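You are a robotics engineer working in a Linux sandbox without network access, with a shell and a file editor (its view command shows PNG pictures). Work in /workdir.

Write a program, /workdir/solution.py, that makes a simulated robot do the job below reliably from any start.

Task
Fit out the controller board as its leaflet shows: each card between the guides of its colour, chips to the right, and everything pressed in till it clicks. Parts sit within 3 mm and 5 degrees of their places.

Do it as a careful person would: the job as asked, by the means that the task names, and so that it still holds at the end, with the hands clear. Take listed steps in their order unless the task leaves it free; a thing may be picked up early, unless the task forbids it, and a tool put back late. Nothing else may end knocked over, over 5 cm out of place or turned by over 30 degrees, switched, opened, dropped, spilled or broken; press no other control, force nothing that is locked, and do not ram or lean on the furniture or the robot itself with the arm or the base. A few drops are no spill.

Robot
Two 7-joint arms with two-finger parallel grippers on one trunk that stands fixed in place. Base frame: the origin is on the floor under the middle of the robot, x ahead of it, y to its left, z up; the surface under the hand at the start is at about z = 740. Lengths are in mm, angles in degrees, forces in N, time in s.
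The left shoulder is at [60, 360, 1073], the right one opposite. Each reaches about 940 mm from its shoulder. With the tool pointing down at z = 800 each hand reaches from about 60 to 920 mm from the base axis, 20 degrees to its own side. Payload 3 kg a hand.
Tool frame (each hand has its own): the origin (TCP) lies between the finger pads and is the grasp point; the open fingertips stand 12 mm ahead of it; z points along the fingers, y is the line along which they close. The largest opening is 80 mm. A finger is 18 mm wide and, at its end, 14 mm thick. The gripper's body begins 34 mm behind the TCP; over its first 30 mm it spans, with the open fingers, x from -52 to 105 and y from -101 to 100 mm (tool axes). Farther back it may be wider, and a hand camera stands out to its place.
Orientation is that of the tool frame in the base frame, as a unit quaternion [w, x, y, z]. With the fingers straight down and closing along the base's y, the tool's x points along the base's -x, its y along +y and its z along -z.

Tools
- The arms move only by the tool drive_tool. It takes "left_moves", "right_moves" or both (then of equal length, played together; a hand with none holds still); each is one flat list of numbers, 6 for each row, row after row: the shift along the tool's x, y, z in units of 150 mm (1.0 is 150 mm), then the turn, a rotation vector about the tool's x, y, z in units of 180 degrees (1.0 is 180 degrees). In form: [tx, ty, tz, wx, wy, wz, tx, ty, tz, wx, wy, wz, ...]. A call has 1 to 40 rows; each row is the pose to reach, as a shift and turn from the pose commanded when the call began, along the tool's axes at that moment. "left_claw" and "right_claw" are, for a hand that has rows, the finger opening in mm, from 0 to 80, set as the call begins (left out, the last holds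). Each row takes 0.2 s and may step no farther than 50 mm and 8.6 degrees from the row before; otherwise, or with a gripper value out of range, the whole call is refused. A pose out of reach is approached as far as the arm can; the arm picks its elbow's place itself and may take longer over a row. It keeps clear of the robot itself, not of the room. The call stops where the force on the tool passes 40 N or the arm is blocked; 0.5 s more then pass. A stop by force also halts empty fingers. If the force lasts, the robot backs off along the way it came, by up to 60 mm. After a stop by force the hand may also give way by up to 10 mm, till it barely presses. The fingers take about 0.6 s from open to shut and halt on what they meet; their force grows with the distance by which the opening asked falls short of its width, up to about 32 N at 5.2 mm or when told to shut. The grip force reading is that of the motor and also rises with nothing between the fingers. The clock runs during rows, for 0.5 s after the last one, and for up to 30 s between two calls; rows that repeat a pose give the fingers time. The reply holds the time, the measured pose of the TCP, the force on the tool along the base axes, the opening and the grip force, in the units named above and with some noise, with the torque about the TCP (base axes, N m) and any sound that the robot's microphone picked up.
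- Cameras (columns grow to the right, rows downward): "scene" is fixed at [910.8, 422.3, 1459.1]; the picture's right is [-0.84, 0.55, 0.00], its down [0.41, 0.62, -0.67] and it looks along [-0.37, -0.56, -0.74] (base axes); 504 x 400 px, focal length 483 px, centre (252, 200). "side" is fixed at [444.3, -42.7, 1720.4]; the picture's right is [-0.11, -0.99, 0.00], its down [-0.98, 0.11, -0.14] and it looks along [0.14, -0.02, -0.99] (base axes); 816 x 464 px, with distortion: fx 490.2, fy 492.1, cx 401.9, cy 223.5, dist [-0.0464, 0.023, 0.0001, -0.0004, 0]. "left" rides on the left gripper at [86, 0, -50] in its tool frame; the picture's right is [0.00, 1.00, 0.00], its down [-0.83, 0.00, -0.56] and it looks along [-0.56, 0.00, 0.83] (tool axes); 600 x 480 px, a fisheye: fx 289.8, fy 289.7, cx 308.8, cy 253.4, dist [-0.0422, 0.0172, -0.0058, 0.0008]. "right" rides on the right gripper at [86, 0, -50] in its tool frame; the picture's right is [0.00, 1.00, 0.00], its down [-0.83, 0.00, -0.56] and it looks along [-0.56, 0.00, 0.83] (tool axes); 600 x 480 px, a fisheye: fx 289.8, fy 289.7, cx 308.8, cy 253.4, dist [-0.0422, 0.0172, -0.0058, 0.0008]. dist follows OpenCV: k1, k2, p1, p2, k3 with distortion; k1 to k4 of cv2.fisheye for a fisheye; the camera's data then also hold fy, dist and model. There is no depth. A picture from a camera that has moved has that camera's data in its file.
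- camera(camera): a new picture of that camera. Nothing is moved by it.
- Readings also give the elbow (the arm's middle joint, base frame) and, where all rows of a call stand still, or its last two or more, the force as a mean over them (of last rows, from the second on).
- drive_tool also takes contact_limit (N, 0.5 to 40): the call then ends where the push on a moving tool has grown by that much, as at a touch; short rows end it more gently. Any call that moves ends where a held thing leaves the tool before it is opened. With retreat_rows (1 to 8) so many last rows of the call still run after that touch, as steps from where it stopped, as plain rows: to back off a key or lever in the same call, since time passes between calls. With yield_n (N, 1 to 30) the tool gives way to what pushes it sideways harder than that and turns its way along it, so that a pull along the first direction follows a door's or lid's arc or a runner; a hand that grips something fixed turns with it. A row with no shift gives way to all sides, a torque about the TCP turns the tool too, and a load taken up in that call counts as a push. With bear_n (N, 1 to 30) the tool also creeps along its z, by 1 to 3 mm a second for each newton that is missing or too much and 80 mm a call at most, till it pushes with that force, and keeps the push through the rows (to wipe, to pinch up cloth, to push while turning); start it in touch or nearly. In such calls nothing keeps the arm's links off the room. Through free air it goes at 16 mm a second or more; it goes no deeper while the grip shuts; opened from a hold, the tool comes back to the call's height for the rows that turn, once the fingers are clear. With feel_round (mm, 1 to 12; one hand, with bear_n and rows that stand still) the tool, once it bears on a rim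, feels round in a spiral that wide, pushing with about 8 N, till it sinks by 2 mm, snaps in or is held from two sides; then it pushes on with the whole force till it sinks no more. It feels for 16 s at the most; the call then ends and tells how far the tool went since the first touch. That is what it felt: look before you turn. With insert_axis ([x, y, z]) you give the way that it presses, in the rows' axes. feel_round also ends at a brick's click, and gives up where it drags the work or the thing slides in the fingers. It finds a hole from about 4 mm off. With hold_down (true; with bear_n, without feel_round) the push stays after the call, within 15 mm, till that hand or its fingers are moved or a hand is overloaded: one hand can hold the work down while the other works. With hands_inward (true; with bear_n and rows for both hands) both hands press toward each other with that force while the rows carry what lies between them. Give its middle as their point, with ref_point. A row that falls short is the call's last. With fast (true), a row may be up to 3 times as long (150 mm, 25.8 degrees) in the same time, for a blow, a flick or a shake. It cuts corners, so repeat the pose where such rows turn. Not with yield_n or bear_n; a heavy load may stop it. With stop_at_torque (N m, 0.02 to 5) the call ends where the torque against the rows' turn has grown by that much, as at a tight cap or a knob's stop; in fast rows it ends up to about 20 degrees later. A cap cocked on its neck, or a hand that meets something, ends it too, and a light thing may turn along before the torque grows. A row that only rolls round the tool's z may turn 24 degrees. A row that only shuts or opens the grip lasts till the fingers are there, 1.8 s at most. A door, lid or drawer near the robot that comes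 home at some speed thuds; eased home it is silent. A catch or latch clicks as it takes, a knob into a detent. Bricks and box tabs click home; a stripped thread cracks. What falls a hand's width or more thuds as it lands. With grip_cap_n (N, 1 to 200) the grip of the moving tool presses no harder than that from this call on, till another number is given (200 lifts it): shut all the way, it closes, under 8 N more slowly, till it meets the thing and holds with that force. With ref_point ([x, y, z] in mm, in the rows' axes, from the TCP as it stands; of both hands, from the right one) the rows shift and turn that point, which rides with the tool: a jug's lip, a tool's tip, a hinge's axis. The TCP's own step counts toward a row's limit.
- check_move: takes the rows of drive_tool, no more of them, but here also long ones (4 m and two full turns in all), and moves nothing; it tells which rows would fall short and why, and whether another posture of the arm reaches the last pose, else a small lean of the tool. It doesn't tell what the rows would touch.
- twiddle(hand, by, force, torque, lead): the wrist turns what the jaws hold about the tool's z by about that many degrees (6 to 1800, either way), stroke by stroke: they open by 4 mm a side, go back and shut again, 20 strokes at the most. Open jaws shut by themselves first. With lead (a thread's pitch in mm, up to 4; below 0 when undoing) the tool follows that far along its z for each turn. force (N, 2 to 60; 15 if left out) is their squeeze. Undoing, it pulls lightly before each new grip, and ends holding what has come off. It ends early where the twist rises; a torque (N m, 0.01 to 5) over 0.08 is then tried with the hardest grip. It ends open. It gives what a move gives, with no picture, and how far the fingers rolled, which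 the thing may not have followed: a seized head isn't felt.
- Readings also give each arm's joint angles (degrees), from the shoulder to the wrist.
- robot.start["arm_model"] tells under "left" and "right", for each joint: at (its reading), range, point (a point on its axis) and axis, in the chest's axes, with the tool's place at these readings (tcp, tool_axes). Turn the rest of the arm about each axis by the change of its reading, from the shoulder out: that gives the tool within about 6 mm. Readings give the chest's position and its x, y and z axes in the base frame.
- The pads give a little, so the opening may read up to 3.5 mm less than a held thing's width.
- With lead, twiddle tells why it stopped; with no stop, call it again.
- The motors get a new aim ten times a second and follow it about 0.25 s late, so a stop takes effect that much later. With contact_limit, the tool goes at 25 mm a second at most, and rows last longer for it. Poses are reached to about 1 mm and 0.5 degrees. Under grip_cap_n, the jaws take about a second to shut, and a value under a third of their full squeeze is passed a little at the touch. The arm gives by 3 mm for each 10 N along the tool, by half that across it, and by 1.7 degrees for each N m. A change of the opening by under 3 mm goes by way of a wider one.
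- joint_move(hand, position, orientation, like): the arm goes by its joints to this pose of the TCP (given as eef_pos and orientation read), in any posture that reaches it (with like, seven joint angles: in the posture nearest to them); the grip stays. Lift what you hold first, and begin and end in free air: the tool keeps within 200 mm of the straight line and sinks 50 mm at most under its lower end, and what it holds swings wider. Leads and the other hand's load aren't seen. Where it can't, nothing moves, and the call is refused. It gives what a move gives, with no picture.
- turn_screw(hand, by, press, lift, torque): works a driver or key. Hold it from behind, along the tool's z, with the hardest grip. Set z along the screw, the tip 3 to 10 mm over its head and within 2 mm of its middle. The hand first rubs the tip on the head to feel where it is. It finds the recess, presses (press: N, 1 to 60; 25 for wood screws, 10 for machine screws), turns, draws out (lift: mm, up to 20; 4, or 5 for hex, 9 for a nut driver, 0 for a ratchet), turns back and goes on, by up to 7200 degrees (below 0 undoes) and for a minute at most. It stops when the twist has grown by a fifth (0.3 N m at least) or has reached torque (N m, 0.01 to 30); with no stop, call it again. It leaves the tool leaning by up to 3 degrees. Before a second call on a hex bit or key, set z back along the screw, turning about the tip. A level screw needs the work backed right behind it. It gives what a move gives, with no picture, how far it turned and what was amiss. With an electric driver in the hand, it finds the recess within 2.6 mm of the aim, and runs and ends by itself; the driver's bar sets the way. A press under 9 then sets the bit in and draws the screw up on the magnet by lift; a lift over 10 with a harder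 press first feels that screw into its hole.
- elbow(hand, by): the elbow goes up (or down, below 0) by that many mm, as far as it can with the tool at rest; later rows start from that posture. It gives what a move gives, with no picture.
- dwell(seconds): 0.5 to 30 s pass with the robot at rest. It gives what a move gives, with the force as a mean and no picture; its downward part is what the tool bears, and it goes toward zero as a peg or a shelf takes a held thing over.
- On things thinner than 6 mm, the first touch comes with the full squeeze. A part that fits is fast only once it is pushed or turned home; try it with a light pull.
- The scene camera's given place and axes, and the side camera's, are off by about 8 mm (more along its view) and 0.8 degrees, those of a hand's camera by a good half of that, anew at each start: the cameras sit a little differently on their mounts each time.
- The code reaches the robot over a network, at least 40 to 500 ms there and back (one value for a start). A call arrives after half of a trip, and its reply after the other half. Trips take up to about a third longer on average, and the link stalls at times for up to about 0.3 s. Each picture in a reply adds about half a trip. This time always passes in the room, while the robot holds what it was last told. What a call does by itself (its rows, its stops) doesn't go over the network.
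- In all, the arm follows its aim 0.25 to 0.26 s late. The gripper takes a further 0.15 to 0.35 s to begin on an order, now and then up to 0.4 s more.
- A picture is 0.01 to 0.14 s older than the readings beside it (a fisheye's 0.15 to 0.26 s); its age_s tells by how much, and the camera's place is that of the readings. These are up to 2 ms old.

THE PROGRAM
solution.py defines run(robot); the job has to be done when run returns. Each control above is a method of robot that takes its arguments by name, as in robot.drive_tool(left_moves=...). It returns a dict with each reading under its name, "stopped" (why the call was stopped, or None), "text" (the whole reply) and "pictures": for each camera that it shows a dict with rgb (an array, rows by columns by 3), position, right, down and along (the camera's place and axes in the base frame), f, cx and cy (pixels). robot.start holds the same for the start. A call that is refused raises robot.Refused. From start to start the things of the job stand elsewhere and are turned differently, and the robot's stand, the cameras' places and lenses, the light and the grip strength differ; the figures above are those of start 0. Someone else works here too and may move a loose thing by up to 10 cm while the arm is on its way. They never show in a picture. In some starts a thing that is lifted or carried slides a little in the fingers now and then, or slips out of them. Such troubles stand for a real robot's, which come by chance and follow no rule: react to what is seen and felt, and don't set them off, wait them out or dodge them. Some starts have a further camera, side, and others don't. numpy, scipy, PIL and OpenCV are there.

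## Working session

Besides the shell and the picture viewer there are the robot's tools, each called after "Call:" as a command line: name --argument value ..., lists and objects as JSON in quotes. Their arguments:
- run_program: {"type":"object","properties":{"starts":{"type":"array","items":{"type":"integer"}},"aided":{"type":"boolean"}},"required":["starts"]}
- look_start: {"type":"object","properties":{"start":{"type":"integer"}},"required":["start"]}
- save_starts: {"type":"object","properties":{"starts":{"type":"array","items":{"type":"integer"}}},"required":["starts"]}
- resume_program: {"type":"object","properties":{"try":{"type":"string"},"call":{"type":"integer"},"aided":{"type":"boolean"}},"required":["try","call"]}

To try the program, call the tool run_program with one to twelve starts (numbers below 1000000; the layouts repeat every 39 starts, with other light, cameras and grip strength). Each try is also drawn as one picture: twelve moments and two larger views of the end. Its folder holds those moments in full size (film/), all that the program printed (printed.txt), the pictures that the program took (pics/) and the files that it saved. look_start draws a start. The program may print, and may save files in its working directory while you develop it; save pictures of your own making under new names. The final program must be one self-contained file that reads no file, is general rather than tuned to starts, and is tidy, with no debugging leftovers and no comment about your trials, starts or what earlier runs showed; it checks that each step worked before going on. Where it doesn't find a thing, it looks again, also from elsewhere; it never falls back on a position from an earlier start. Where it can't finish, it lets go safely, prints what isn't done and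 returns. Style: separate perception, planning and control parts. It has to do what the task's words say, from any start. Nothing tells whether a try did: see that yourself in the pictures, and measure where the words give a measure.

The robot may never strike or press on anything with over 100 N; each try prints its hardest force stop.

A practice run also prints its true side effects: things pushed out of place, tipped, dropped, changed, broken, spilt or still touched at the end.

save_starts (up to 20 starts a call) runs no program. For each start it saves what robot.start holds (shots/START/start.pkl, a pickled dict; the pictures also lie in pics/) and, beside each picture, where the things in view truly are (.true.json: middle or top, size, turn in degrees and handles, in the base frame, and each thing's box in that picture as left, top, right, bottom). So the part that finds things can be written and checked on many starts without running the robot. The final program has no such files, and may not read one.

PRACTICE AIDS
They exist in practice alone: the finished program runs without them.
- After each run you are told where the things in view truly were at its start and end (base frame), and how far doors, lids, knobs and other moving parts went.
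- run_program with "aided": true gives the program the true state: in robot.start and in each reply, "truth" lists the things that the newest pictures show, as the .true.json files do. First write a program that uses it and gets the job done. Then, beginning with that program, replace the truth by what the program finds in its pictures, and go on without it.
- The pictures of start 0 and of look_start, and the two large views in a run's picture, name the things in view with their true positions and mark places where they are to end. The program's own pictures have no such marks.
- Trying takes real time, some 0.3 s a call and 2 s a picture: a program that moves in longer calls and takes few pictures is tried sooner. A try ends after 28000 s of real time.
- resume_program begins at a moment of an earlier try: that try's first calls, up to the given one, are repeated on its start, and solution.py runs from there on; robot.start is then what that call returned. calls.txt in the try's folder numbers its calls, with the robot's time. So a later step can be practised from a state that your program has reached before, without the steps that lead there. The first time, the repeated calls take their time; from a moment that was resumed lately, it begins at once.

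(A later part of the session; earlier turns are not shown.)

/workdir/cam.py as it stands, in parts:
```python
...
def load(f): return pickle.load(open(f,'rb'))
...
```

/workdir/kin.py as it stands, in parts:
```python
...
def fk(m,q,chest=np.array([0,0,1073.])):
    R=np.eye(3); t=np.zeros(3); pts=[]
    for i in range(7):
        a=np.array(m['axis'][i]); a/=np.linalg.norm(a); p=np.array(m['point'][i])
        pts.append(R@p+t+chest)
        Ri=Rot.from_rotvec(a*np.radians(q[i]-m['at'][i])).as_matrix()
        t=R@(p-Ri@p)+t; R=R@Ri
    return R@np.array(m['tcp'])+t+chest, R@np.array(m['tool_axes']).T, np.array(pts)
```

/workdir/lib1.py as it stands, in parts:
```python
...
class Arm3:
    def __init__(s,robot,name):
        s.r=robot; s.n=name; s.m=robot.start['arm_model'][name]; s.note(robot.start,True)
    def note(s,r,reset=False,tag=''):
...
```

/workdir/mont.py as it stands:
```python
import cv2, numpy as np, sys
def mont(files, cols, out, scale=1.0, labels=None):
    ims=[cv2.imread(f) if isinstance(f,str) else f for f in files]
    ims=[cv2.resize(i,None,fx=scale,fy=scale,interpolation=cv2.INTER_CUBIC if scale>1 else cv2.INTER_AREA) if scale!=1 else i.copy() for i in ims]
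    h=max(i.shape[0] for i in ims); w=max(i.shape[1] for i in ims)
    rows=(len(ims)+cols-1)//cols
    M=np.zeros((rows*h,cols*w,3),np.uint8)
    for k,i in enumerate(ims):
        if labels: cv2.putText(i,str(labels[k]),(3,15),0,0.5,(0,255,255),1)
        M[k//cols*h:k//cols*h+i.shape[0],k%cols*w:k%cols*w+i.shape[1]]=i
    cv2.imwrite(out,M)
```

```bash
mkdir -p /workdir/src; cd /workdir; cat > src/a_base.py <<'EOF'
"""Fit out the controller board as its leaflet shows.

Lengths are in mm and angles in degrees; a pose is a 4 x 4 matrix in the base frame.
The file has four parts: the shapes of things, perception, planning and control.
"""
import itertools
from dataclasses import dataclass, field

import cv2
import numpy as np
from scipy.spatial.transform import Rotation

EX, EY, EZ = np.eye(3)
HANDS = ("right", "left")


def turn(vector):
    """The rotation matrices of rotation vectors."""
    vector = np.array(vector, float)
    flat = Rotation.from_rotvec(vector.reshape(-1, 3), degrees=True).as_matrix()
    return flat.reshape(vector.shape + (3,))


def turn_vector(matrix):
    """The rotation vectors of rotation matrices."""
    m = np.asarray(matrix)[..., :3, :3]
    return Rotation.from_matrix(m.reshape(-1, 3, 3)).as_rotvec(degrees=True).reshape(m.shape[:-1])


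def frame(position=(0, 0, 0), rotation=np.eye(3)):
    position, rotation = np.asarray(position, float), np.asarray(rotation, float)
    pose = np.zeros(np.broadcast_shapes(position.shape[:-1], rotation.shape[:-2]) + (4, 4))
    pose[..., :3, :3], pose[..., :3, 3], pose[..., 3, 3] = rotation, position, 1
    return pose


def yawed(position, yaw):
    return frame(position, turn(np.multiply.outer(yaw, EZ)))


def shifted(pose, shift):
    return frame(pose[..., :3, 3] + shift, pose[..., :3, :3])


def nudged(pose, change):
    """The pose after a shift and a turn along its own axes."""
    change = np.asarray(change, float)
    return pose @ frame(change[..., :3], turn(change[..., 3:]))


def difference(pose, other):
    """The shift and turn that nudge pose into other."""
    step = inverse(pose) @ other
    return np.concatenate([step[..., :3, 3], turn_vector(step)], -1)


def inverse(pose):
    back = np.swapaxes(pose[..., :3, :3], -1, -2)
    return frame(-(back @ pose[..., :3, 3:])[..., 0], back)


def carry(pose, points):
    """Points given in the pose's frame, expressed in the frame outside it."""
    if np.ndim(points) == 1:
        return pose[..., :3, :3] @ np.asarray(points, float) + pose[..., :3, 3]
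    return points @ np.swapaxes(pose[..., :3, :3], -1, -2) + pose[..., None, :3, 3]


def unit(vector):
    return vector / (np.linalg.norm(vector, axis=-1, keepdims=True) + 1e-12)


def grid(*axes):
    return np.stack(np.meshgrid(*axes, indexing="ij"), -1).reshape(-1, len(axes)).astype(float)


def spread(low, high, step):
    return np.linspace(low, high, int(np.ceil(abs(high - low) / step)) + 1)
EOF
cat > src/kin_part.py <<'EOF'
class Kinematics:
    """Joint angles to tool poses and back, for many poses at once."""

    def __init__(self, start, hand):
        model = start["arm_model"][hand]
        chest = frame(start["chest position"], np.transpose(start["chest axes"]))
        self.axes = unit(np.array(model["axis"]) @ chest[:3, :3].T)
        self.points = carry(chest, np.array(model["point"], float))
        self.tool = chest @ frame(model["tcp"], np.transpose(model["tool_axes"]))
        self.at = np.array(model["at"])
        self.low, self.high = np.transpose(model["range"]) + [[6], [-6]]
        self.cross = np.cross(np.eye(3), self.axes[:, None])
        self.shoulder = self.points[0]
        self.side = np.sign(self.shoulder[1])

    def forward(self, joints):
        """The tool's poses, and a point on and the direction of each joint's axis."""
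        angles = np.radians(joints - self.at)[..., None, None]
        turns = np.eye(3) + np.sin(angles) * self.cross + (1 - np.cos(angles)) * (self.cross @ self.cross)
        steps = frame(self.points - (turns @ self.points[..., None])[..., 0], turns)
        links = [steps[..., 0, :, :]]
        for i in range(1, 7):
            links.append(links[-1] @ steps[..., i, :, :])
        links = np.stack(links, -3)
        points = (links[..., :3, :3] @ self.points[..., None])[..., 0] + links[..., :3, 3]
        return links[..., -1, :, :] @ self.tool, points, (links[..., :3, :3] @ self.axes[..., None])[..., 0]

    def solve(self, poses, seeds, rounds=25):
        """Joint angles near the seeds that reach the poses, and whether they do."""
        joints = np.clip(seeds, self.low, self.high)
        ease = np.array([1, 1, 0.15, 1, 1, 1, 1])
        for _ in range(rounds):
            tool, points, axes = self.forward(joints)
            twist = np.cross(tool[:, :3, :3], poses[:, :3, :3], axis=1).sum(2) / 2
            facing = np.einsum("nij,nij->n", tool[:, :3, :3], poses[:, :3, :3]) > 1
            twist = np.where(facing[:, None], twist, unit(twist))
            error = np.hstack([(poses[:, :3, 3] - tool[:, :3, 3]) / 300, twist])
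            if np.abs(error).max() < 2e-4:
                break
            jacobian = np.concatenate([np.cross(axes, tool[:, None, :3, 3] - points) / 300, axes], 2)
            weighted = jacobian * ease[:, None]
            damping = (1e-4 + 0.05 * (error ** 2).sum(1))[:, None, None] * np.eye(6)
            step = weighted @ np.linalg.solve(np.swapaxes(jacobian, 1, 2) @ weighted + damping, error[..., None])
            joints = np.clip(joints + np.clip(np.degrees(step[..., 0]), -30, 30), self.low, self.high)
        return joints, np.abs(error).max(1) < 1e-3

    def seeds(self, poses, swivel):
        """A posture with the elbow up, turned toward each pose."""
        wrist = poses[:, :3, 3] - 207 * poses[:, :3, 2] - self.shoulder
        bearing = np.degrees(np.arctan2(wrist[:, 1], wrist[:, 0]))
        joints = np.tile([0.0, 30, swivel, 100, 0, 50, 0], (len(poses), 1))
        joints[:, 0] = bearing * self.axes[0, 2] - swivel * 0.7
        tool, _, axes = self.forward(joints)
        a, b = tool[:, :3, :2], poses[:, :3, :2]
        sine = np.einsum("nij,ni->n", np.cross(a, b, axis=1), axes[:, 6])
        roll = np.degrees(np.arctan2(sine, np.einsum("nij,nij->n", a, b)))
        middle = (self.low[6] + self.high[6]) / 2
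        joints[:, 6] = (roll - middle + 180) % 360 - 180 + middle
        return joints
EOF
cat > lib2.py <<'EOF'
exec(open('/workdir/src/a_base.py').read()); exec(open('/workdir/src/kin_part.py').read())
import pickle,time
np.set_printoptions(suppress=True,precision=2,linewidth=200)
def down(p,yaw=0,tilt=0): return frame(p,turn([0,0,yaw])@turn([0,tilt,0])@np.diag([-1.,1,-1]))
class A4:
    def __init__(s,robot,name):
        s.r=robot; s.n=name; s.k=Kinematics(robot.start,name); s.note(robot.start,True)
    def note(s,r,reset=False,tag=''):
        s.last=r; q=r[s.n+'_orientation']; s.M=frame(r[s.n+'_eef_pos'],Rotation.from_quat(q[1:]+q[:1]).as_matrix()); s.q=np.array(r[s.n+'_joint angles'])
        if reset or r['stopped']: s.T=s.M.copy()
        if tag:
            extra=[l[:150] for l in r['text'].split('\n') if not any(l.startswith(x) for x in ('left_','right_','chest','t:','left joints','right joints','stops so'))]
            print(f"{r['t']:6.1f} {tag:8s}",s.M[:3,3],'err',(s.M-s.T)[:3,3].round(1),'F',r[s.n+'_wrist_force'],'w',r[s.n+'_grip_width'],*extra)
        return r
    def jump(s,T):
        q,ok=s.k.solve(T[None],s.k.seeds(T[None],0)); q=q[0]
        x=Rotation.from_matrix(T[:3,:3]).as_quat().tolist()
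        r=s.r.joint_move(hand=s.n,position=T[:3,3].tolist(),orientation=x[3:]+x[:3],like=q.tolist())
        s.T=T; s.note(r,tag='jump')
        if not ok[0] or abs(q-s.q).max()>5: print('   q',q.round(),s.q.round(),ok)
    def go(s,T=None,step=40,hold=0,claw=None,tag='go',**kw):
        T=s.T if T is None else T; d=difference(s.T,T)
        n=max(1,int(np.ceil(max(np.linalg.norm(d[:3])/step,np.linalg.norm(d[3:])/7.5))))
        rows=np.outer(np.minimum(np.arange(1,n+hold+1)/n,1),d/([150]*3+[180]*3))
        a={s.n+'_moves':rows.ravel().tolist()}
        if claw is not None: a[s.n+'_claw']=claw
        r=s.r.drive_tool(**a,**kw); s.T=T
        return s.note(r,reset='bear_n' in kw,tag=tag)
    def by(s,d,**kw): return s.go(shifted(s.T,d),**kw)
    def up(s,d,**kw): return s.by([0,0,d],**kw)
    def feel(s,n=20,w=3):
        return s.go(hold=1,bear_n=n,feel_round=w,insert_axis=(-s.T[2,:3]).tolist(),tag='feel')
    def shot(s,name):
        pic=dict(s.r.camera(camera=s.n)['pictures'][s.n]); pic['tool']=s.M; pic['width']=s.last[s.n+'_grip_width']; pickle.dump(pic,open(name+'.pkl','wb'))
    def show(s,*names):
        for t in s.r.camera(camera='scene').get('truth',[]):
            if any(n in t['name'] for n in names): print('      TRUTH',t['name'],t['centre'],t['yaw'],t['tilt'],t['foot_top_z'])
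EOF
python -c "
from lib2 import *
st=pickle.load(open('shots/0/start.pkl','rb'))
rng=np.random.default_rng(0)
for h in HANDS:
    k=Kinematics(st,h); print(k.forward(k.at[None])[0][0,:3,3],st[h+'_eef_pos'])
    N=500
    T=np.array([down([rng.uniform(400,800),k.side*rng.uniform(0,450),790],rng.uniform(-180,180),rng.uniform(-40,40)) for _ in range(N)])
    for sw in (0,-30,30):
        t=time.time(); q,ok=k.solve(T,k.seeds(T,sw)); print(h,sw,ok.mean(),time.time()-t,np.percentile(q[ok],[5,95],axis=0).round().tolist())
    t=time.time(); q,ok=k.solve(T[:1],k.seeds(T[:1],sw)); print(time.time()-t)
"

```

```text
[ 623.42 -305.45 1020.2 ] [623.5, -305.6, 1020.0]
right 0 0.826 0.04086947441101074 [[-14.0, 14.0, -8.0, 70.0, -45.0, -5.0, -188.0], [41.0, 59.0, 15.0, 154.0, 59.0, 73.0, 94.0]]
right -30 0.824 0.037677764892578125 [[9.0, 17.0, -34.0, 69.0, -21.0, -5.0, -188.0], [66.0, 61.0, -7.0, 153.0, 78.0, 75.0, 91.0]]
right 30 0.822 0.03644847869873047 [[-39.0, 17.0, 12.0, 69.0, -64.0, -6.0, -189.0], [15.0, 62.0, 35.0, 154.0, 27.0, 76.0, 98.0]]
0.0007834434509277344
[ 485.73  177.49 1025.1 ] [485.9, 177.6, 1025.2]
left 0 0.836 0.037446022033691406 [[-13.0, 15.0, -11.0, 76.0, -53.0, -4.0, -188.0], [37.0, 56.0, 14.0, 153.0, 60.0, 73.0, 91.0]]
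left -30 0.842 0.037575483322143555 [[8.0, 17.0, -34.0, 74.0, -24.0, -6.0, -189.0], [63.0, 59.0, -6.0, 151.0, 75.0, 77.0, 92.0]]
left 30 0.834 0.03790903091430664 [[-40.0, 17.0, 9.0, 73.0, -71.0, -8.0, -188.0], [16.0, 59.0, 37.0, 152.0, 29.0, 75.0, 85.0]]
0.003355741500854492
```

```bash
cd /workdir; cat > solution.py <<'EOF'
import sys; sys.path.insert(0,'/workdir')
from lib2 import *
def profile(A,n,d=1.5,lim=12):
    for i in range(n):
        r=A.up(-d,hold=2,tag='step')
        if r[A.n+'_wrist_force'][2]>lim: break
def fuse(A,theta,dest):
    # vertical pick of the fuse at (573,-301), top toward 40 deg
    h=np.array([np.cos(np.radians(40)),np.sin(np.radians(40)),0]); c=np.array([573,-301,744.5])+5*h
    P=frame(c,np.stack([np.cross(EZ,h),EZ,h],1))     # x width, y thickness(up), z top
    G=down([*c[:2],753.2],40); g=inverse(P)@G
    A.jump(shifted(G,[0,0,90])); A.go(claw=42,hold=1); A.shot('fhover'); A.up(-80); A.go(G,contact_limit=5,tag='down'); A.go(claw=0,tag='close'); A.up(90); A.shot('fheld')
    P2=frame([520,-400,744.5],np.stack([np.cross(EZ,EY),EZ,EY],1))
    G=P2@g; A.jump(shifted(G,[0,0,90])); A.up(-82); A.up(-12,contact_limit=3,tag='set'); A.go(claw=42,hold=1); A.up(90); A.show('fuse')
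    if theta>0: G=down([520,-400+3,755.6],90,theta)      # block side low
    else: G=down([520,-400+1,755.6],-90,theta)
    print(G.round(2)); g=inverse(P2)@G
    A.jump(shifted(G,[0,0,120])); A.shot('fhover2'); A.up(-110); A.go(G,contact_limit=5,tag='down'); A.go(claw=0,tag='close'); A.up(120); A.shot('fheld2'); A.show('fuse')
    S=frame([575.2,-181,755+10],np.stack([EX,EY,EZ],1)); S=S@frame([0,0,0],turn([0,0,180]))
    G=S@g; print(G.round(2))
    A.jump(shifted(G,[0,0,120])); A.up(-104); A.shot('fpre'); A.up(-18,contact_limit=3,tag='touch'); A.feel(8); A.go(claw=42,hold=1); A.up(100); A.show('fuse','block')
    G=down([575.2,-181,773],90,-12); S=frame([575.2,-181,765]); g=inverse(S)@G
    A.jump(shifted(G,[0,0,90])); A.shot('fhover3'); A.up(-80); A.go(G,contact_limit=5,tag='down'); A.go(claw=0,tag='close'); A.up(90); A.shot('fheld3')
    G=frame([*dest,775.4])@g
    A.jump(shifted(G,[0,0,90])); A.up(-74); A.shot('fpre2'); A.up(-16,contact_limit=3,tag='touch'); A.feel(20); A.up(4,step=1,contact_limit=6,tag='pull'); A.go(claw=33,hold=1); A.up(80); A.show('fuse','relay')
def run(robot):
    L=A4(robot,'left'); A=A4(robot,'right')
    v={485:0,557:1,637:2}[int(robot.start['left_eef_pos'][0])]
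    if v==0:
        L.jump(down([700,185,880])); L.go(claw=0)
        for z in (815,808,802,796,790,783,776):
            L.go(down([700,176,z])); L.by([0,-30,0],contact_limit=2,step=2,tag=f'side{z}'); L.by([0,6,0],tag='')
        L.up(120)
        G=down([558,71.2,824],1); L.jump(shifted(G,[0,0,70])); L.go(claw=22,hold=1); L.shot('chover'); L.up(-50); L.go(G,contact_limit=5,tag='down'); L.go(claw=0,tag='close'); L.up(105); L.shot('cheld'); L.show('white','stand')
        L.jump(down([738.1,136.5,929])); L.up(-37); L.shot('cpre'); L.up(-62,contact_limit=4,tag='touch'); L.feel(25); L.up(4,step=1,contact_limit=6,tag='pull'); L.go(claw=22,hold=1); L.up(80); L.show('white')
        G=down([560,-1.3,831],-89); L.go(claw=56,hold=1); L.jump(shifted(G,[0,0,70])); L.shot('chover2'); L.up(-50); L.go(G,contact_limit=5,tag='down'); L.go(claw=0,tag='close'); L.up(105); L.shot('cheld2'); L.show('red','stand')
        L.jump(down([738.1,100.5,936],-90)@frame([0,0,0],turn([0,3,0]))); L.up(-37); L.shot('cpre2'); L.up(-45,contact_limit=4,tag='touch'); profile(L,14); L.feel(25); L.up(4,step=1,contact_limit=6,tag='pull'); L.go(claw=56,hold=1); L.up(80); L.show('red')
    else:
        L.jump(down([400,400,1020]))
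        if v==2:
            G=down([457,-83,781],-4); A.jump(shifted(G,[0,0,90])); A.go(claw=40,hold=1); A.up(-80); A.go(G,contact_limit=5,tag='down'); A.go(claw=0,tag='close'); A.up(90)
            A.jump(down([763.1,-104.5,880],90)); A.go(down([763.1,-104.5,808],90)); profile(A,9,1.5,5); A.go(claw=36,hold=1); A.up(50); A.show('relay'); A.go(claw=0); A.up(-60,contact_limit=4,tag='touch'); A.go(hold=6,bear_n=25,tag='bear'); A.up(80); A.show('relay'); A.up(60)
        fuse(A,50 if v==2 else -32,(714.1,-104.5))
EOF
```

```text
(no output)
```

Call:
run_program --starts '[0,39,78]' --aided true

```text
start 0: the program ran to its end; ended at 109 s after 74 calls; force stops 0; side effects: none; picture: runs/010_start0/film.png
truly, at the start (base frame, mm): white circuit card middle [558.0, 73.0, 787.0], turned -89.0 degrees; red circuit card middle [560.0, -1.0, 787.0], turned -89.0 degrees; yellow circuit card middle [556.0, 143.0, 787.0], turned -89.0 degrees; green circuit card middle [559.0, 35.0, 787.0], turned -89.0 degrees; blue circuit card middle [557.0, 107.0, 787.0], turned -89.0 degrees; relay middle [457.0, -83.0, 762.0], turned -4.0 degrees; blade fuse middle [749.0, -277.0, 744.0], turned 133.0 degrees; relay middle [438.0, 124.0, 762.0], turned 49.0 degrees; blade fuse middle [573.0, -301.0, 744.0], turned 40.0 degrees; green loop plug middle [649.0, -228.0, 759.0], turned -56.0 degrees; orange loop plug middle [659.0, -291.0, 759.0], turned -84.0 degrees; capacitor middle [403.0, -237.0, 763.0], turned 34.0 degrees; memory cell middle [483.0, -150.0, 757.0], turned 23.0 degrees; card stand middle [558.0, 75.0, 753.0], turned -89.0 degrees; parts block middle [575.0, -118.0, 747.0], turned -90.0 degrees
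truly, at the end (base frame, mm): white circuit card middle [738.0, 135.0, 797.0], turned -90.0 degrees; red circuit card middle [736.0, 111.0, 790.0], turned -90.0 degrees; yellow circuit card middle [556.0, 143.0, 787.0], turned -89.0 degrees; green circuit card middle [559.0, 35.0, 787.0], turned -89.0 degrees; blue circuit card middle [557.0, 107.0, 787.0], turned -89.0 degrees; relay middle [457.0, -83.0, 762.0], turned -4.0 degrees; blade fuse middle [749.0, -277.0, 744.0], turned 133.0 degrees; relay middle [438.0, 124.0, 762.0], turned 49.0 degrees; blade fuse middle [573.0, -301.0, 744.0], turned 40.0 degrees; green loop plug middle [649.0, -228.0, 759.0], turned -56.0 degrees; orange loop plug middle [659.0, -291.0, 759.0], turned -84.0 degrees; capacitor middle [403.0, -237.0, 763.0], turned 34.0 degrees; memory cell middle [483.0, -150.0, 757.0], turned 23.0 degrees; card stand middle [558.0, 74.0, 753.0], turned -89.0 degrees; controller leaflet middle [931.0, -19.0, 873.0], turned -88.0 degrees; parts block middle [575.0, -118.0, 747.0], turned -90.0 degrees
err [ 0.  -0.5  0.4] F [0.3, 0.4, 0.2] w 56.3
  61.4 go       [559.6  -0.3 850.4] err [-0.4  1.  -0.6] F [0.0, -0.7, -0.4] w 56.3
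  62.8 down     [560.   -0.4 831.4] err [0.  0.9 0.4] F [-0.4, -0.6, -0.2] w 56.3
  64.5 close    [560.   -0.4 830.9] err [ 0.   0.9 -0.1] F [-0.7, 0.2, 0.8] w 43.3
  65.7 go       [559.4  -1.5 935.6] err [-0.6 -0.2 -0.4] F [0.2, 0.2, -1.7] w 43.3
      TRUTH red circuit card [559.0, -2.0, 892.0] -89.0 3 [849.0, 934.0]
      TRUTH card stand [558.0, 74.0, 753.0] -89.0 0 [740.0, 767.0]
  67.6 jump     [737.8 100.6 936.2] err [-0.3  0.1  0.2] F [0.0, 1.2, -0.9] w 43.3
  68.5 go       [738.8 100.1 898.9] err [ 0.7 -0.4 -0.1] F [-0.6, 0.6, -0.7] w 43.3
  71.4 touch    [738.2 102.  852.9] err [0. 0. 0.] F [0.9, 2.4, 0.5] w 43.3 stopped in row 2 (left hand): the force on the tool changed by as much as was asked; the commanded pose now lies on the row's line, as far along as th
  72.6 step     [738.5 101.9 852.5] err [ 0.3 -0.1  1.1] F [-0.7, 3.4, 1.5] w 43.3
  73.8 step     [738.7 102.  851.4] err [0.5 0.  1.5] F [-1.6, 3.5, 1.8] w 43.3
  75.0 step     [738.6 102.3 849.6] err [0.4 0.3 1.2] F [-2.4, 4.1, 1.3] w 43.3
  76.1 step     [738.5 102.3 849.2] err [0.3 0.3 2.3] F [-1.0, 5.0, 1.6] w 43.3
  77.3 step     [738.4 102.1 846.8] err [0.2 0.1 1.4] F [-0.7, 5.1, 1.1] w 43.3
  78.5 step     [738.4 102.4 844.9] err [0.2 0.4 1. ] F [-0.1, 6.1, 1.5] w 43.3
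  79.6 step     [738.4 102.5 844.6] err [0.2 0.5 2.2] F [-0.4, 3.9, 1.2] w 43.3
  80.8 step     [738.5 102.5 842.4] err [0.3 0.5 1.5] F [-0.4, 5.5, 0.9] w 43.3
  82.1 step     [738.2 102.9 841. ] err [0.  0.9 1.6] F [0.5, 6.4, 0.8] w 43.3
  83.2 step     [737.9 102.9 839.2] err [-0.3  0.9  1.3] F [-0.1, 5.7, 1.7] w 43.3
  84.4 step     [738.4 103.1 838.7] err [0.2 1.1 2.3] F [-0.1, 6.0, 1.1] w 43.3
  85.6 step     [738.3 103.3 837.6] err [0.1 1.3 2.7] F [-0.5, 6.3, 2.4] w 43.3
  86.8 step     [738.4 103.3 837.5] err [0.2 1.3 4.1] F [-0.6, 7.2, 6.3] w 43.3
  87.9 step     [738.5 103.3 837.5] err [0.3 1.3 5.6] F [-1.6, 6.0, 8.2] w 43.3
 104.7 feel     [736.6 105.6 837. ] err [0. 0. 0.] F [0.0, -1.7, 7.6] w 43.3 the left tool went since the first touch: [-1.9, 2.6, -0.5]
 106.3 pull     [735.9 107.2 836.8] err [-0.7  1.6 -4.2] F [-0.6, -2.2, 3.2] w 43.3
 107.5 go       [735.7 108.7 834.8] err [-0.9  3.1 -6.2] F [0.3, -0.1, 0.4] w 56.4
 108.4 go       [735.3 108.  914.3] err [-1.3  2.4 -6.7] F [0.5, -0.2, -0.4] w 56.4
      TRUTH red circuit card [736.0, 111.0, 790.0] -90.0 24 [748.0, 832.0]

start 39: the program ran to its end; ended at 89 s after 47 calls; force stops 0; side effects: none; picture: runs/010_start39/film.png
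truly, at the start (base frame, mm): white circuit card middle [558.0, 72.0, 787.0], turned -89.0 degrees; red circuit card middle [560.0, -1.0, 787.0], turned -89.0 degrees; yellow circuit card middle [556.0, 143.0, 787.0], turned -89.0 degrees; green circuit card middle [559.0, 35.0, 787.0], turned -89.0 degrees; blue circuit card middle [557.0, 107.0, 787.0], turned -89.0 degrees; relay middle [457.0, -83.0, 762.0], turned -4.0 degrees; blade fuse middle [749.0, -277.0, 744.0], turned 133.0 degrees; relay middle [438.0, 124.0, 762.0], turned 49.0 degrees; blade fuse middle [573.0, -301.0, 744.0], turned 40.0 degrees; green loop plug middle [649.0, -228.0, 759.0], turned -56.0 degrees; orange loop plug middle [659.0, -292.0, 759.0], turned -84.0 degrees; capacitor middle [403.0, -237.0, 763.0], turned 34.0 degrees; memory cell middle [483.0, -150.0, 757.0], turned 23.0 degrees; card stand middle [558.0, 74.0, 753.0], turned -89.0 degrees; parts block middle [575.0, -119.0, 747.0], turned -90.0 degrees
truly, at the end (base frame, mm): white circuit card middle [558.0, 72.0, 787.0], turned -89.0 degrees; red circuit card middle [560.0, -1.0, 787.0], turned -89.0 degrees; yellow circuit card middle [556.0, 143.0, 787.0], turned -89.0 degrees; green circuit card middle [559.0, 35.0, 787.0], turned -89.0 degrees; blue circuit card middle [557.0, 107.0, 787.0], turned -89.0 degrees; relay middle [457.0, -83.0, 762.0], turned -4.0 degrees; blade fuse middle [749.0, -277.0, 744.0], turned 133.0 degrees; relay middle [438.0, 124.0, 762.0], turned 49.0 degrees; blade fuse middle [725.0, -120.0, 762.0], turned -83.0 degrees; green loop plug middle [649.0, -224.0, 759.0], turned -57.0 degrees; orange loop plug middle [659.0, -292.0, 759.0], turned -84.0 degrees; capacitor middle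 [403.0, -237.0, 763.0], turned 34.0 degrees; memory cell middle [483.0, -150.0, 757.0], turned 23.0 degrees; parts block middle [576.0, -118.0, 747.0], turned -89.0 degrees; controller leaflet middle [931.0, -19.0, 873.0], turned -88.0 degrees; card stand middle [558.0, 74.0, 753.0], turned -89.0 degrees
2 -0.1  0.1] F [0.2, 1.0, -0.7] w 28.2
  38.0 go       [ 575.5 -193.   783.7] err [ 0.3 -0.9  1.7] F [-0.4, -0.9, 0.9] w 28.2
  39.8 touch    [ 575.4 -192.7  774.1] err [0. 0. 0.] F [-0.7, 0.5, 0.0] w 28.2 stopped in row 1 (right hand): the force on the tool changed by as much as was asked; the commanded pose now lies on the row's line, as far along as t
  57.3 feel     [ 576.2 -190.8  769.9] err [0. 0. 0.] F [1.2, -2.0, 8.1] w 28.2 the right tool went since the first touch: [0.2, 2.1, -0.8]
  59.6 go       [ 576.1 -190.7  770.1] err [-0.1  0.1  0.2] F [-0.3, -0.6, -0.3] w 42.2
  61.1 go       [ 575.2 -189.7  868.3] err [-1.   1.1 -1.6] F [-0.3, 0.4, -0.5] w 42.2
      TRUTH blade fuse [749.0, -277.0, 744.0] 133.0 90 [740.0, 749.0]
      TRUTH blade fuse [576.0, -180.0, 760.0] 91.0 0 [745.0, 775.0]
      TRUTH parts block [575.0, -118.0, 747.0] -90.0 0 [740.0, 755.0]
  65.4 jump     [ 574.8 -181.   862.9] err [-0.4  0.  -0.1] F [1.3, -0.6, 0.3] w 42.2
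  66.9 go       [ 577.8 -180.8  783.5] err [2.6 0.2 0.5] F [-0.8, 1.1, 0.7] w 42.2
  68.0 down     [ 577.3 -180.6  773.5] err [2.1 0.4 0.5] F [1.0, -1.0, -0.5] w 42.2
  70.0 close    [ 577.2 -180.7  773.5] err [2.  0.3 0.5] F [0.3, -0.3, -0.7] w 28.5
  71.4 go       [ 575.6 -181.   861.8] err [ 0.4  0.  -1.2] F [-0.5, 0.2, -0.4] w 28.5
  73.8 jump     [ 714.4 -104.1  873.3] err [ 0.3  0.4 -0.1] F [-0.9, 0.4, -1.1] w 28.5
  74.9 go       [ 710.9 -103.7  797. ] err [-3.2  0.8 -2.4] F [0.0, -0.1, 0.0] w 28.5
  76.6 touch    [ 711.3 -103.8  793.1] err [0. 0. 0.] F [0.3, -0.1, 0.3] w 28.5 stopped in row 1 (right hand): the force on the tool changed by as much as was asked; the commanded pose now lies on the row's line, as far along as t
  84.0 feel     [ 711.9 -107.5  792.1] err [0. 0. 0.] F [-0.2, -0.3, 1.8] w 28.5 the right tool went since the first touch: [0.3, -3.8, -0.5] stopped in row 2 (right hand): it sank and bears again, or is held from two sides; the commanded pose is now the measured one
  85.5 pull     [ 712.6 -108.3  794.8] err [ 0.7 -0.8 -1.3] F [0.0, 0.7, -0.3] w 28.5
  87.0 go       [ 712.6 -108.3  794.9] err [ 0.7 -0.8 -1.2] F [0.4, 0.1, -0.4] w 33.7
  88.4 go       [ 711.8 -107.9  873.2] err [-0.1 -0.4 -2.9] F [-0.1, 0.0, -1.2] w 33.7
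      TRUTH relay [457.0, -83.0, 762.0] -4.0 0 [740.0, 784.0]
      TRUTH blade fuse [749.0, -277.0, 744.0] 133.0 90 [740.0, 749.0]
      TRUTH relay [438.0, 124.0, 762.0] 49.0 0 [740.0, 784.0]
      TRUTH blade fuse [725.0, -120.0, 762.0] -83.0 115 [752.0, 773.0]

start 78: the program ran to its end; ended at 85 s after 68 calls; force stops 0; side effects: none; picture: runs/010_start78/film.png
truly, at the start (base frame, mm): white circuit card middle [558.0, 73.0, 787.0], turned -89.0 degrees; red circuit card middle [560.0, -1.0, 787.0], turned -89.0 degrees; yellow circuit card middle [556.0, 143.0, 787.0], turned -89.0 degrees; green circuit card middle [559.0, 35.0, 787.0], turned -89.0 degrees; blue circuit card middle [557.0, 107.0, 787.0], turned -89.0 degrees; relay middle [457.0, -83.0, 762.0], turned -4.0 degrees; blade fuse middle [749.0, -277.0, 744.0], turned 133.0 degrees; relay middle [438.0, 124.0, 762.0], turned 49.0 degrees; blade fuse middle [573.0, -301.0, 744.0], turned 40.0 degrees; green loop plug middle [649.0, -228.0, 759.0], turned -56.0 degrees; orange loop plug middle [659.0, -291.0, 759.0], turned -84.0 degrees; capacitor middle [403.0, -237.0, 763.0], turned 34.0 degrees; memory cell middle [483.0, -150.0, 757.0], turned 23.0 degrees; parts block middle [575.0, -118.0, 747.0], turned -90.0 degrees; card stand middle [558.0, 75.0, 753.0], turned -89.0 degrees; controller leaflet middle [931.0, -19.0, 873.0], turned -88.0 degrees
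truly, at the end (base frame, mm): white circuit card middle [558.0, 73.0, 787.0], turned -89.0 degrees; red circuit card middle [560.0, -1.0, 787.0], turned -89.0 degrees; yellow circuit card middle [556.0, 143.0, 787.0], turned -89.0 degrees; green circuit card middle [559.0, 35.0, 787.0], turned -89.0 degrees; blue circuit card middle [557.0, 107.0, 787.0], turned -89.0 degrees; relay middle [765.0, -105.0, 779.0], turned 90.0 degrees; blade fuse middle [749.0, -277.0, 744.0], turned 133.0 degrees; relay middle [438.0, 124.0, 762.0], turned 49.0 degrees; blade fuse middle [714.0, -105.0, 770.0], turned 90.0 degrees; green loop plug middle [649.0, -228.0, 759.0], turned -56.0 degrees; orange loop plug middle [659.0, -291.0, 759.0], turned -84.0 degrees; capacitor middle [403.0, -237.0, 763.0], turned 34.0 degrees; memory cell middle [483.0, -150.0, 757.0], turned 23.0 degrees; parts block middle [575.0, -119.0, 747.0], turned -90.0 degrees; controller leaflet middle [931.0, -19.0, 873.0], turned -88.0 degrees; card stand middle [558.0, 75.0, 753.0], turned -89.0 degrees
 was asked; the commanded pose now lies on the row's line, as far along as t
  63.2 feel     [ 575.4 -194.3  770. ] err [0. 0. 0.] F [0.1, 0.3, 0.2] w 28.0 the right tool went since the first touch: [-1.7, 0.4, -7.6] stopped in row 2 (right hand): it sank and bears again, or is held from two sides; the commanded pose is now the measured one
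  64.6 go       [ 575.4 -194.2  770.1] err [0.  0.1 0.1] F [0.1, 1.3, -0.3] w 42.1
  65.7 go       [ 577.2 -195.4  868.6] err [ 1.8 -1.1 -1.4] F [0.2, -0.2, 0.5] w 42.1
      TRUTH blade fuse [749.0, -277.0, 744.0] 133.0 90 [740.0, 749.0]
      TRUTH blade fuse [575.0, -182.0, 760.0] 90.0 0 [745.0, 775.0]
      TRUTH parts block [575.0, -119.0, 747.0] -90.0 0 [740.0, 755.0]
  67.5 jump     [ 575.5 -180.4  862.9] err [ 0.3  0.6 -0.1] F [-0.1, -0.1, -0.6] w 42.1
  68.6 go       [ 575.4 -181.9  781.9] err [ 0.2 -0.9 -1.1] F [0.0, -0.2, -0.2] w 42.1
  69.5 down     [ 574.6 -180.9  772.1] err [-0.6  0.1 -0.9] F [1.1, 0.2, 0.4] w 42.1
  71.2 close    [ 574.6 -181.1  772.1] err [-0.6 -0.1 -0.9] F [-0.4, 0.2, -0.2] w 28.2
  72.4 go       [ 572.7 -183.3  863.3] err [-2.5 -2.3  0.3] F [0.0, -0.5, -0.2] w 28.2
  74.3 jump     [ 714.4 -104.8  873.7] err [ 0.3 -0.3  0.3] F [0.3, 0.1, -0.2] w 28.2
  75.4 go       [ 714.4 -102.3  802. ] err [0.3 2.2 2.6] F [-0.5, 0.5, -0.3] w 28.2
  76.8 touch    [ 715.3 -102.8  791.6] err [0. 0. 0.] F [-0.1, -0.7, 0.6] w 28.2 stopped in row 1 (right hand): the force on the tool changed by as much as was asked; the commanded pose now lies on the row's line, as far along as t
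  80.9 feel     [ 713.1 -103.3  782.4] err [0. 0. 0.] F [0.5, 0.6, 1.3] w 28.2 the right tool went since the first touch: [-2.2, -0.4, -9.0] heard: snap stopped in row 2 (right hand): it sank and bears again, or is held from two sides; the commanded pose is now the measured one
  82.6 pull     [ 713.1 -103.3  782.5] err [0. 0. 0.] F [-1.2, -0.1, -1.0] w 28.2 stopped in row 4 (right hand): the force on the tool changed by as much as was asked; the commanded pose now lies on the row's line, as far along as t
  84.0 go       [ 714.5 -103.9  783.5] err [ 1.4 -0.6  1. ] F [-1.9, 0.1, 2.2] w 33.1
  84.9 go       [ 714.7 -101.8  863. ] err [1.6 1.5 0.5] F [0.0, -0.2, 0.4] w 33.2
      TRUTH relay [765.0, -105.0, 779.0] 90.0 6 [755.0, 802.0]
      TRUTH blade fuse [749.0, -277.0, 744.0] 133.0 90 [740.0, 749.0]
      TRUTH relay [438.0, 124.0, 762.0] 49.0 0 [740.0, 784.0]
      TRUTH blade fuse [714.0, -105.0, 770.0] 90.0 2 [755.0, 786.0]
```

```bash
cd /workdir; head -52 runs/010_start0/printed.txt | cut -c1-190 | sed 's/stopped in row.*hand)://'; echo; head -26 runs/010_start39/printed.txt | cut -c1-130; echo;  head -56 runs/010_start78/printed.txt | cut -c1-170| sed 's/stopped in row.*hand)://'
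```

```text
   2.0 jump     [699.8 185.4 879.9] err [-0.2  0.4 -0.1] F [-0.7, -0.5, -0.8] w 80.0
   3.4 go       [699.8 185.2 880. ] err [-0.2  0.2  0. ] F [0.0, 0.9, -0.4] w 0.1
   4.4 go       [699.9 176.5 816.1] err [-0.1  0.5  1.1] F [-0.6, -0.1, 0.4] w 0.1
   7.6 side815  [700.2 154.1 815.4] err [0. 0. 0.] F [0.2, 0.2, 0.3] w 0.1  the force on the tool changed by as much as was asked; the commanded pose now lies o
   9.1 go       [699.8 175.6 808. ] err [-0.2 -0.4  0. ] F [0.6, -1.4, -0.1] w 0.1
  12.4 side808  [700.5 153.9 808.1] err [0. 0. 0.] F [-1.0, 1.4, -0.2] w 0.1  the force on the tool changed by as much as was asked; the commanded pose now lies
  13.9 go       [699.7 175.6 802.1] err [-0.3 -0.4  0.1] F [-0.4, -1.1, 0.0] w 0.1
  17.1 side802  [699.1 154.8 802.2] err [0. 0. 0.] F [0.3, 0.1, -0.2] w 0.1  the force on the tool changed by as much as was asked; the commanded pose now lies 
  18.7 go       [699.4 175.2 795.5] err [-0.6 -0.8 -0.5] F [-0.9, -0.9, -0.1] w 0.1
  21.4 side796  [700.  158.9 795.5] err [0. 0. 0.] F [0.8, 1.0, 0.1] w 0.1  the force on the tool changed by as much as was asked; the commanded pose now lies o
  22.9 go       [700.  175.7 790. ] err [ 0.  -0.3  0. ] F [-0.5, -0.1, -0.5] w 0.1
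  25.3 side790  [700.7 161.9 790.2] err [0. 0. 0.] F [0.1, 0.2, -0.3] w 0.1  the force on the tool changed by as much as was asked; the commanded pose now lies o
  26.9 go       [698.9 176.7 782.9] err [-1.1  0.7 -0.1] F [-0.2, -0.4, -0.4] w 0.1
  29.0 side783  [699.7 164.8 782.8] err [0. 0. 0.] F [0.7, -0.1, 0.4] w 0.1  the force on the tool changed by as much as was asked; the commanded pose now lies o
  30.6 go       [699.3 175.6 775.7] err [-0.7 -0.4 -0.3] F [-0.5, -0.3, 0.2] w 0.1
  32.7 side776  [699.9 164.7 775.6] err [0. 0. 0.] F [-0.8, -0.1, 0.1] w 0.1  the force on the tool changed by as much as was asked; the commanded pose now lies 
  34.9 go       [700.1 170.4 895.8] err [ 0.2 -0.3  0.2] F [1.1, -0.8, -1.1] w 0.1
  36.3 jump     [557.6  71.1 894. ] err [-0.4 -0.1  0. ] F [-0.8, -0.2, 1.1] w 0.1
  37.7 go       [557.6  71.3 893.8] err [-0.4  0.1 -0.2] F [0.2, 0.5, 1.0] w 21.8
  38.8 go       [557.5  71.2 844.2] err [-0.5  0.   0.2] F [0.4, -0.2, -1.0] w 21.8
  40.2 down     [557.8  70.8 824.8] err [-0.2 -0.4  0.8] F [-0.8, -0.9, 0.1] w 21.8
  41.3 close    [557.8  71.6 824.5] err [-0.2  0.4  0.5] F [-0.6, 2.2, 0.1] w 12.3
  42.5 go       [557.6  70.6 930. ] err [-0.4 -0.6  1. ] F [-0.6, 0.5, -0.2] w 12.3
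      TRUTH white circuit card [558.0, 71.0, 893.0] -89.0 2 [850.0, 935.0]
      TRUTH card stand [558.0, 74.0, 753.0] -89.0 0 [740.0, 767.0]
  44.5 jump     [738.1 136.2 928.4] err [ 0.  -0.3 -0.6] F [0.2, -0.4, -1.0] w 12.3
  45.5 go       [737.5 136.7 891.6] err [-0.6  0.2 -0.4] F [-0.4, -0.1, 0.3] w 12.3
  47.1 touch    [737.6 136.4 878.6] err [0. 0. 0.] F [-0.8, -0.5, 0.4] w 12.3  the force on the tool changed by as much as was asked; the commanded pose now lies
  52.4 feel     [738.  134.9 834.8] err [0. 0. 0.] F [-1.3, 0.0, -0.2] w 12.2 the left tool went since the first touch: [-0.2, -1.5, -43.8] heard: snap  it sank 
  54.1 pull     [737.9 134.9 834.8] err [0. 0. 0.] F [-1.3, -0.7, -0.7] w 12.2  the force on the tool changed by as much as was asked; the commanded pose now lie
  55.4 go       [737.9 134.9 834.9] err [0.  0.  0.1] F [-0.1, -0.2, -0.7] w 22.5
  56.4 go       [738.8 135.8 914.5] err [ 0.9  0.9 -0.3] F [0.9, -1.0, -0.1] w 22.5
      TRUTH white circuit card [738.0, 135.0, 797.0] -90.0 0 [755.0, 839.0]
  57.9 go       [739.  135.9 914.7] err [ 1.1  1.  -0.1] F [0.8, 0.4, -0.2] w 56.3
  60.4 jump     [560.   -1.8 901.4] err [ 0.  -0.5  0.4] F [0.3, 0.4, 0.2] w 56.3
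  61.4 go       [559.6  -0.3 850.4] err [-0.4  1.  -0.6] F [0.0, -0.7, -0.4] w 56.3
  62.8 down     [560.   -0.4 831.4] err [0.  0.9 0.4] F [-0.4, -0.6, -0.2] w 56.3
  64.5 close    [560.   -0.4 830.9] err [ 0.   0.9 -0.1] F [-0.7, 0.2, 0.8] w 43.3
  65.7 go       [559.4  -1.5 935.6] err [-0.6 -0.2 -0.4] F [0.2, 0.2, -1.7] w 43.3
      TRUTH red circuit card [559.0, -2.0, 892.0] -89.0 3 [849.0, 934.0]
      TRUTH card stand [558.0, 74.0, 753.0] -89.0 0 [740.0, 767.0]
  67.6 jump     [737.8 100.6 936.2] err [-0.3  0.1  0.2] F [0.0, 1.2, -0.9] w 43.3
  68.5 go       [738.8 100.1 898.9] err [ 0.7 -0.4 -0.1] F [-0.6, 0.6, -0.7] w 43.3
  71.4 touch    [738.2 102.  852.9] err [0. 0. 0.] F [0.9, 2.4, 0.5] w 43.3  the force on the tool changed by as much as was asked; the commanded pose now lies o
  72.6 step     [738.5 101.9 852.5] err [ 0.3 -0.1  1.1] F [-0.7, 3.4, 1.5] w 43.3
  73.8 step     [738.7 102.  851.4] err [0.5 0.  1.5] F [-1.6, 3.5, 1.8] w 43.3
  75.0 step     [738.6 102.3 849.6] err [0.4 0.3 1.2] F [-2.4, 4.1, 1.3] w 43.3
  76.1 step     [738.5 102.3 849.2] err [0.3 0.3 2.3] F [-1.0, 5.0, 1.6] w 43.3
  77.3 step     [738.4 102.1 846.8] err [0.2 0.1 1.4] F [-0.7, 5.1, 1.1] w 43.3
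  78.5 step     [738.4 102.4 844.9] err [0.2 0.4 1. ] F [-0.1, 6.1, 1.5] w 43.3
  79.6 step     [738.4 102.5 844.6] err [0.2 0.5 2.2] F [-0.4, 3.9, 1.2] w 43.3
  80.8 step     [738.5 102.5 842.4] err [0.3 0.5 1.5] F [-0.4, 5.5, 0.9] w 43.3

   2.1 jump     [ 400.   400.1 1019.8] err [ 0.   0.1 -0.2] F [-0.2, 0.1, 0.0] w 80.0
   4.2 jump     [ 576.8 -297.8  843.5] err [-0.  -0.   0.3] F [-0.1, -0.3, 0.4] w 79.9
   5.7 go       [ 576.7 -297.6  843.3] err [-0.1  0.2  0.1] F [0.4, 0.4, 0.0] w 42.2
   7.3 go       [ 576.  -297.5  765.1] err [-0.8  0.3  1.9] F [0.1, 0.1, -0.8] w 42.2
   8.5 down     [ 575.6 -297.6  753.8] err [-1.2  0.2  0.6] F [0.1, -0.4, 0.3] w 42.2
  10.3 close    [ 575.5 -297.7  753.2] err [-1.3  0.1  0. ] F [0.5, -1.1, 1.1] w 28.0
  11.7 go       [ 575.5 -294.3  842.7] err [-1.3  3.5 -0.5] F [0.8, 0.7, -0.8] w 28.0
  14.4 jump     [ 520.4 -400.   843.4] err [0.4 0.  0.2] F [0.7, -0.3, -0.3] w 28.0
  15.8 go       [ 519.5 -399.9  761.4] err [-0.5  0.1  0.2] F [-0.3, 0.3, -0.2] w 28.0
  17.2 set      [ 519.5 -399.9  753.2] err [0. 0. 0.] F [0.2, -0.9, 0.3] w 28.0 stopped in row 1 (right hand): the force on the to
  18.8 go       [ 519.4 -400.   753.2] err [-0.1 -0.1  0. ] F [0.4, -0.1, -0.2] w 42.4
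  20.1 go       [ 516.6 -401.4  844.2] err [-2.9 -1.5  1. ] F [0.2, 0.3, -0.5] w 42.4
      TRUTH blade fuse [749.0, -277.0, 744.0] 133.0 90 [740.0, 749.0]
      TRUTH blade fuse [519.0, -404.0, 744.0] 89.0 90 [740.0, 749.0]
[[  -0.      1.      0.    520.  ]
 [   0.85    0.     -0.53 -399.  ]
 [  -0.53    0.     -0.85  755.6 ]
 [   0.      0.      0.      1.  ]]
  25.9 jump     [ 520.1 -399.2  875.7] err [ 0.1 -0.2  0.1] F [0.2, 1.1, 0.6] w 42.4
   q [ 14.   9. -11. 141. -47.  43. 113.] [ 82.  36. -74. 144.   5.  31.  95.] [False]
  27.6 go       [ 520.3 -398.1  765.4] err [ 0.3  0.9 -0.2] F [0.0, 0.0, 0.2] w 42.4
  28.8 down     [ 520.  -398.6  755.1] err [ 0.   0.4 -0.5] F [-0.7, -0.1, -1.2] w 42.4
  30.6 close    [ 519.9 -398.8  755.1] err [-0.1  0.2 -0.5] F [-0.4, 0.7, 0.6] w 28.2
  31.9 go       [ 520.6 -399.3  873.4] err [ 0.6 -0.3 -2.2] F [0.1, -0.2, -0.1] w 28.2
      TRUTH blade fuse [749.0, -277.0, 744.0] 133.0 90 [740.0, 749.0]
      TRUTH blade fuse [521.0, -404.0, 863.0] -123.0 90 [859.0, 868.0]

   2.3 jump     [ 399.6  400.  1020.2] err [-0.4  0.   0.2] F [-0.6, 0.1, 0.6] w 79.8
   4.1 jump     [457.2 -82.8 870.8] err [ 0.2  0.2 -0.2] F [0.0, 0.0, 0.7] w 79.9
   5.8 go       [457.2 -82.9 870.8] err [ 0.2  0.1 -0.2] F [0.1, 0.2, 0.3] w 40.3
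   6.8 go       [455.9 -82.7 790.9] err [-1.1  0.3 -0.1] F [-0.3, -0.4, 0.0] w 40.3
   7.8 down     [457.5 -84.  781.4] err [ 0.5 -1.   0.4] F [0.5, 0.3, -0.5] w 40.3
   8.9 close    [457.8 -83.8 781.5] err [ 0.8 -0.8  0.5] F [0.6, 0.1, 0.3] w 27.4
  10.1 go       [455.4 -81.7 868.4] err [-1.6  1.3 -2.6] F [0.4, 0.4, -0.7] w 27.4
  13.4 jump     [ 763.2 -104.6  879.7] err [ 0.1 -0.1 -0.3] F [1.2, 0.6, 0.2] w 27.4
  14.6 go       [ 761.9 -106.1  806.7] err [-1.2 -1.6 -1.3] F [0.0, -0.6, -1.6] w 27.4
  15.7 step     [ 762.3 -105.9  806.6] err [-0.8 -1.4  0.1] F [0.4, -0.3, 1.7] w 27.4
  16.9 step     [ 762.1 -105.   805.7] err [-1.  -0.5  0.7] F [-0.4, 0.0, 2.1] w 27.4
  18.0 step     [ 763.1 -105.   803.9] err [ 0.  -0.5  0.4] F [-1.0, -2.6, 3.3] w 27.4
  19.2 step     [ 763.1 -105.   803.8] err [ 0.  -0.5  1.8] F [-1.7, 0.0, 5.6] w 27.4
  21.0 go       [ 763.1 -105.1  803.7] err [ 0.  -0.6  1.7] F [-0.2, -0.2, -0.2] w 36.3
  22.1 go       [ 759.7 -105.3  852.5] err [-3.4 -0.8  0.5] F [0.8, -0.3, 0.1] w 36.3
      TRUTH relay [763.0, -105.0, 784.0] 90.0 2 [762.0, 807.0]
      TRUTH relay [438.0, 124.0, 762.0] 49.0 0 [740.0, 784.0]
  23.4 go       [ 759.9 -105.4  852.7] err [-3.2 -0.9  0.7] F [0.3, 0.3, -0.3] w 0.1
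  25.7 touch    [ 760.6 -106.   817.9] err [0. 0. 0.] F [0.6, -0.5, 0.0] w 0.1  the force on the tool changed by as much as was asked; the c
  27.6 bear     [ 760.5 -105.7  811.3] err [0. 0. 0.] F [-9.9, -3.9, 24.7] w 0.1 heard: snap
  28.6 go       [ 761.7 -105.   874.3] err [  1.2   0.7 -17. ] F [-0.6, 0.2, 0.2] w 0.1
      TRUTH relay [763.0, -105.0, 777.0] 90.0 0 [755.0, 799.0]
      TRUTH relay [438.0, 124.0, 762.0] 49.0 0 [740.0, 784.0]
  29.6 go       [ 761.7 -105.6  935.3] err [  1.2   0.1 -16. ] F [-0.5, -0.1, -1.0] w 0.1
  32.1 jump     [ 576.4 -298.2  843.5] err [-0.4 -0.4  0.3] F [-0.1, -1.1, 0.2] w 0.1
  33.5 go       [ 576.7 -298.2  843.4] err [-0.1 -0.4  0.2] F [0.2, 0.0, -0.1] w 41.8
  34.5 go       [ 577.9 -296.9  763.4] err [1.1 0.9 0.2] F [0.3, 0.1, 0.6] w 41.8
  35.5 down     [ 577.9 -297.4  752.9] err [ 1.1  0.4 -0.3] F [-0.2, 0.6, -0.1] w 41.8
  36.6 close    [ 577.9 -297.3  752.9] err [ 1.1  0.5 -0.3] F [0.3, -0.9, -0.1] w 28.1
  37.8 go       [ 578.4 -297.9  842.6] err [ 1.6 -0.1 -0.6] F [-0.3, -0.5, -0.2] w 28.1
  40.1 jump     [ 520.  -399.8  842.9] err [ 0.   0.2 -0.3] F [-0.5, 0.0, -0.5] w 28.1
  41.3 go       [ 519.2 -401.1  761.9] err [-0.8 -1.1  0.7] F [-0.2, 0.0, 0.1] w 28.1
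  42.6 set      [ 519.5 -400.9  753. ] err [0. 0. 0.] F [-0.2, -0.1, 3.8] w 28.1  the force on the tool changed by as much as was asked; the
  43.9 go       [ 519.4 -400.6  752.1] err [-0.1  0.3 -0.9] F [-0.3, 0.2, 0.2] w 42.1
  45.1 go       [ 519.4 -399.6  842. ] err [-0.1  1.3 -1. ] F [-0.1, 0.8, 0.4] w 42.1
      TRUTH blade fuse [749.0, -277.0, 744.0] 133.0 90 [740.0, 749.0]
      TRUTH blade fuse [520.0, -407.0, 744.0] 90.0 90 [740.0, 749.0]
[[  -0.     -1.     -0.    520.  ]
 [  -0.64    0.     -0.77 -397.  ]
 [   0.77    0.     -0.64  755.6 ]
 [   0.      0.      0.      1.  ]]
  47.4 jump     [ 520.2 -397.4  875.2] err [ 0.2 -0.4 -0.4] F [-0.2, -0.3, 0.0] w 42.1
  48.6 go       [ 520.4 -397.7  766.3] err [ 0.4 -0.7  0.7] F [-0.7, 0.0, 1.4] w 42.1
  49.6 down     [ 519.1 -398.4  757. ] err [-0.9 -1.4  1.4] F [-0.6, 0.2, -0.1] w 42.1
  51.2 close    [ 519.  -398.3  756.9] err [-1.  -1.3  1.3] F [0.4, -0.3, 0.0] w 28.0
  52.7 go       [ 521.1 -399.2  877.1] err [ 1.1 -2.2  1.5] F [0.0, -0.1, -0.4] w 28.0
      TRUTH blade fuse [749.0, -277.0, 744.0] 133.0 90 [740.0, 749.0]
      TRUTH blade fuse [521.0, -407.0, 865.0] -151.0 90 [860.0, 869.0]
[[  -0.     -1.     -0.    575.2 ]
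 [  -0.77    0.      0.64 -192.1 ]
 [  -0.64    0.     -0.77  768.  ]
 [   0.      0.      0.      1.  ]]
  56.5 jump     [ 575.1 -192.2  888.2] err [-0.1 -0.1  0.2] F [0.6, -0.2, 0.2] w 28.0
  57.6 go       [ 578.6 -195.3  786.8] err [ 3.4 -3.2  2.8] F [-0.8, 1.2, 0.4] w 28.0
  59.0 touch    [ 576.6 -194.4  777.8] err [0. 0. 0.] F [-1.3, 0.2, 0.8] w 28.0  the force on the tool changed by as much as was asked; the 
  63.2 feel     [ 575.4 -194.3  770. ] err [0. 0. 0.] F [0.1, 0.3, 0.2] w 28.0 the right tool went since the first touch: [-1.7, 0.4, -7.6] 
```

```bash
cd /workdir; python -c "
from mont import *; from cam import *
f=lambda n: np.clip(load('runs/010_start'+n+'.pkl')['rgb'][...,::-1]*1.5,0,255).astype(np.uint8)[130:480,130:490]
N=['0/chover','0/cheld','0/cpre','0/cheld2','0/cpre2','78/fhover','78/fheld','78/fhover2','78/fheld2','78/fpre','78/fhover3','78/fpre2','39/fhover2','39/fpre','39/fpre2']
mont([f(n) for n in N],5,'v/a.png',1.05,N)
"
```

```text
(no output)
```

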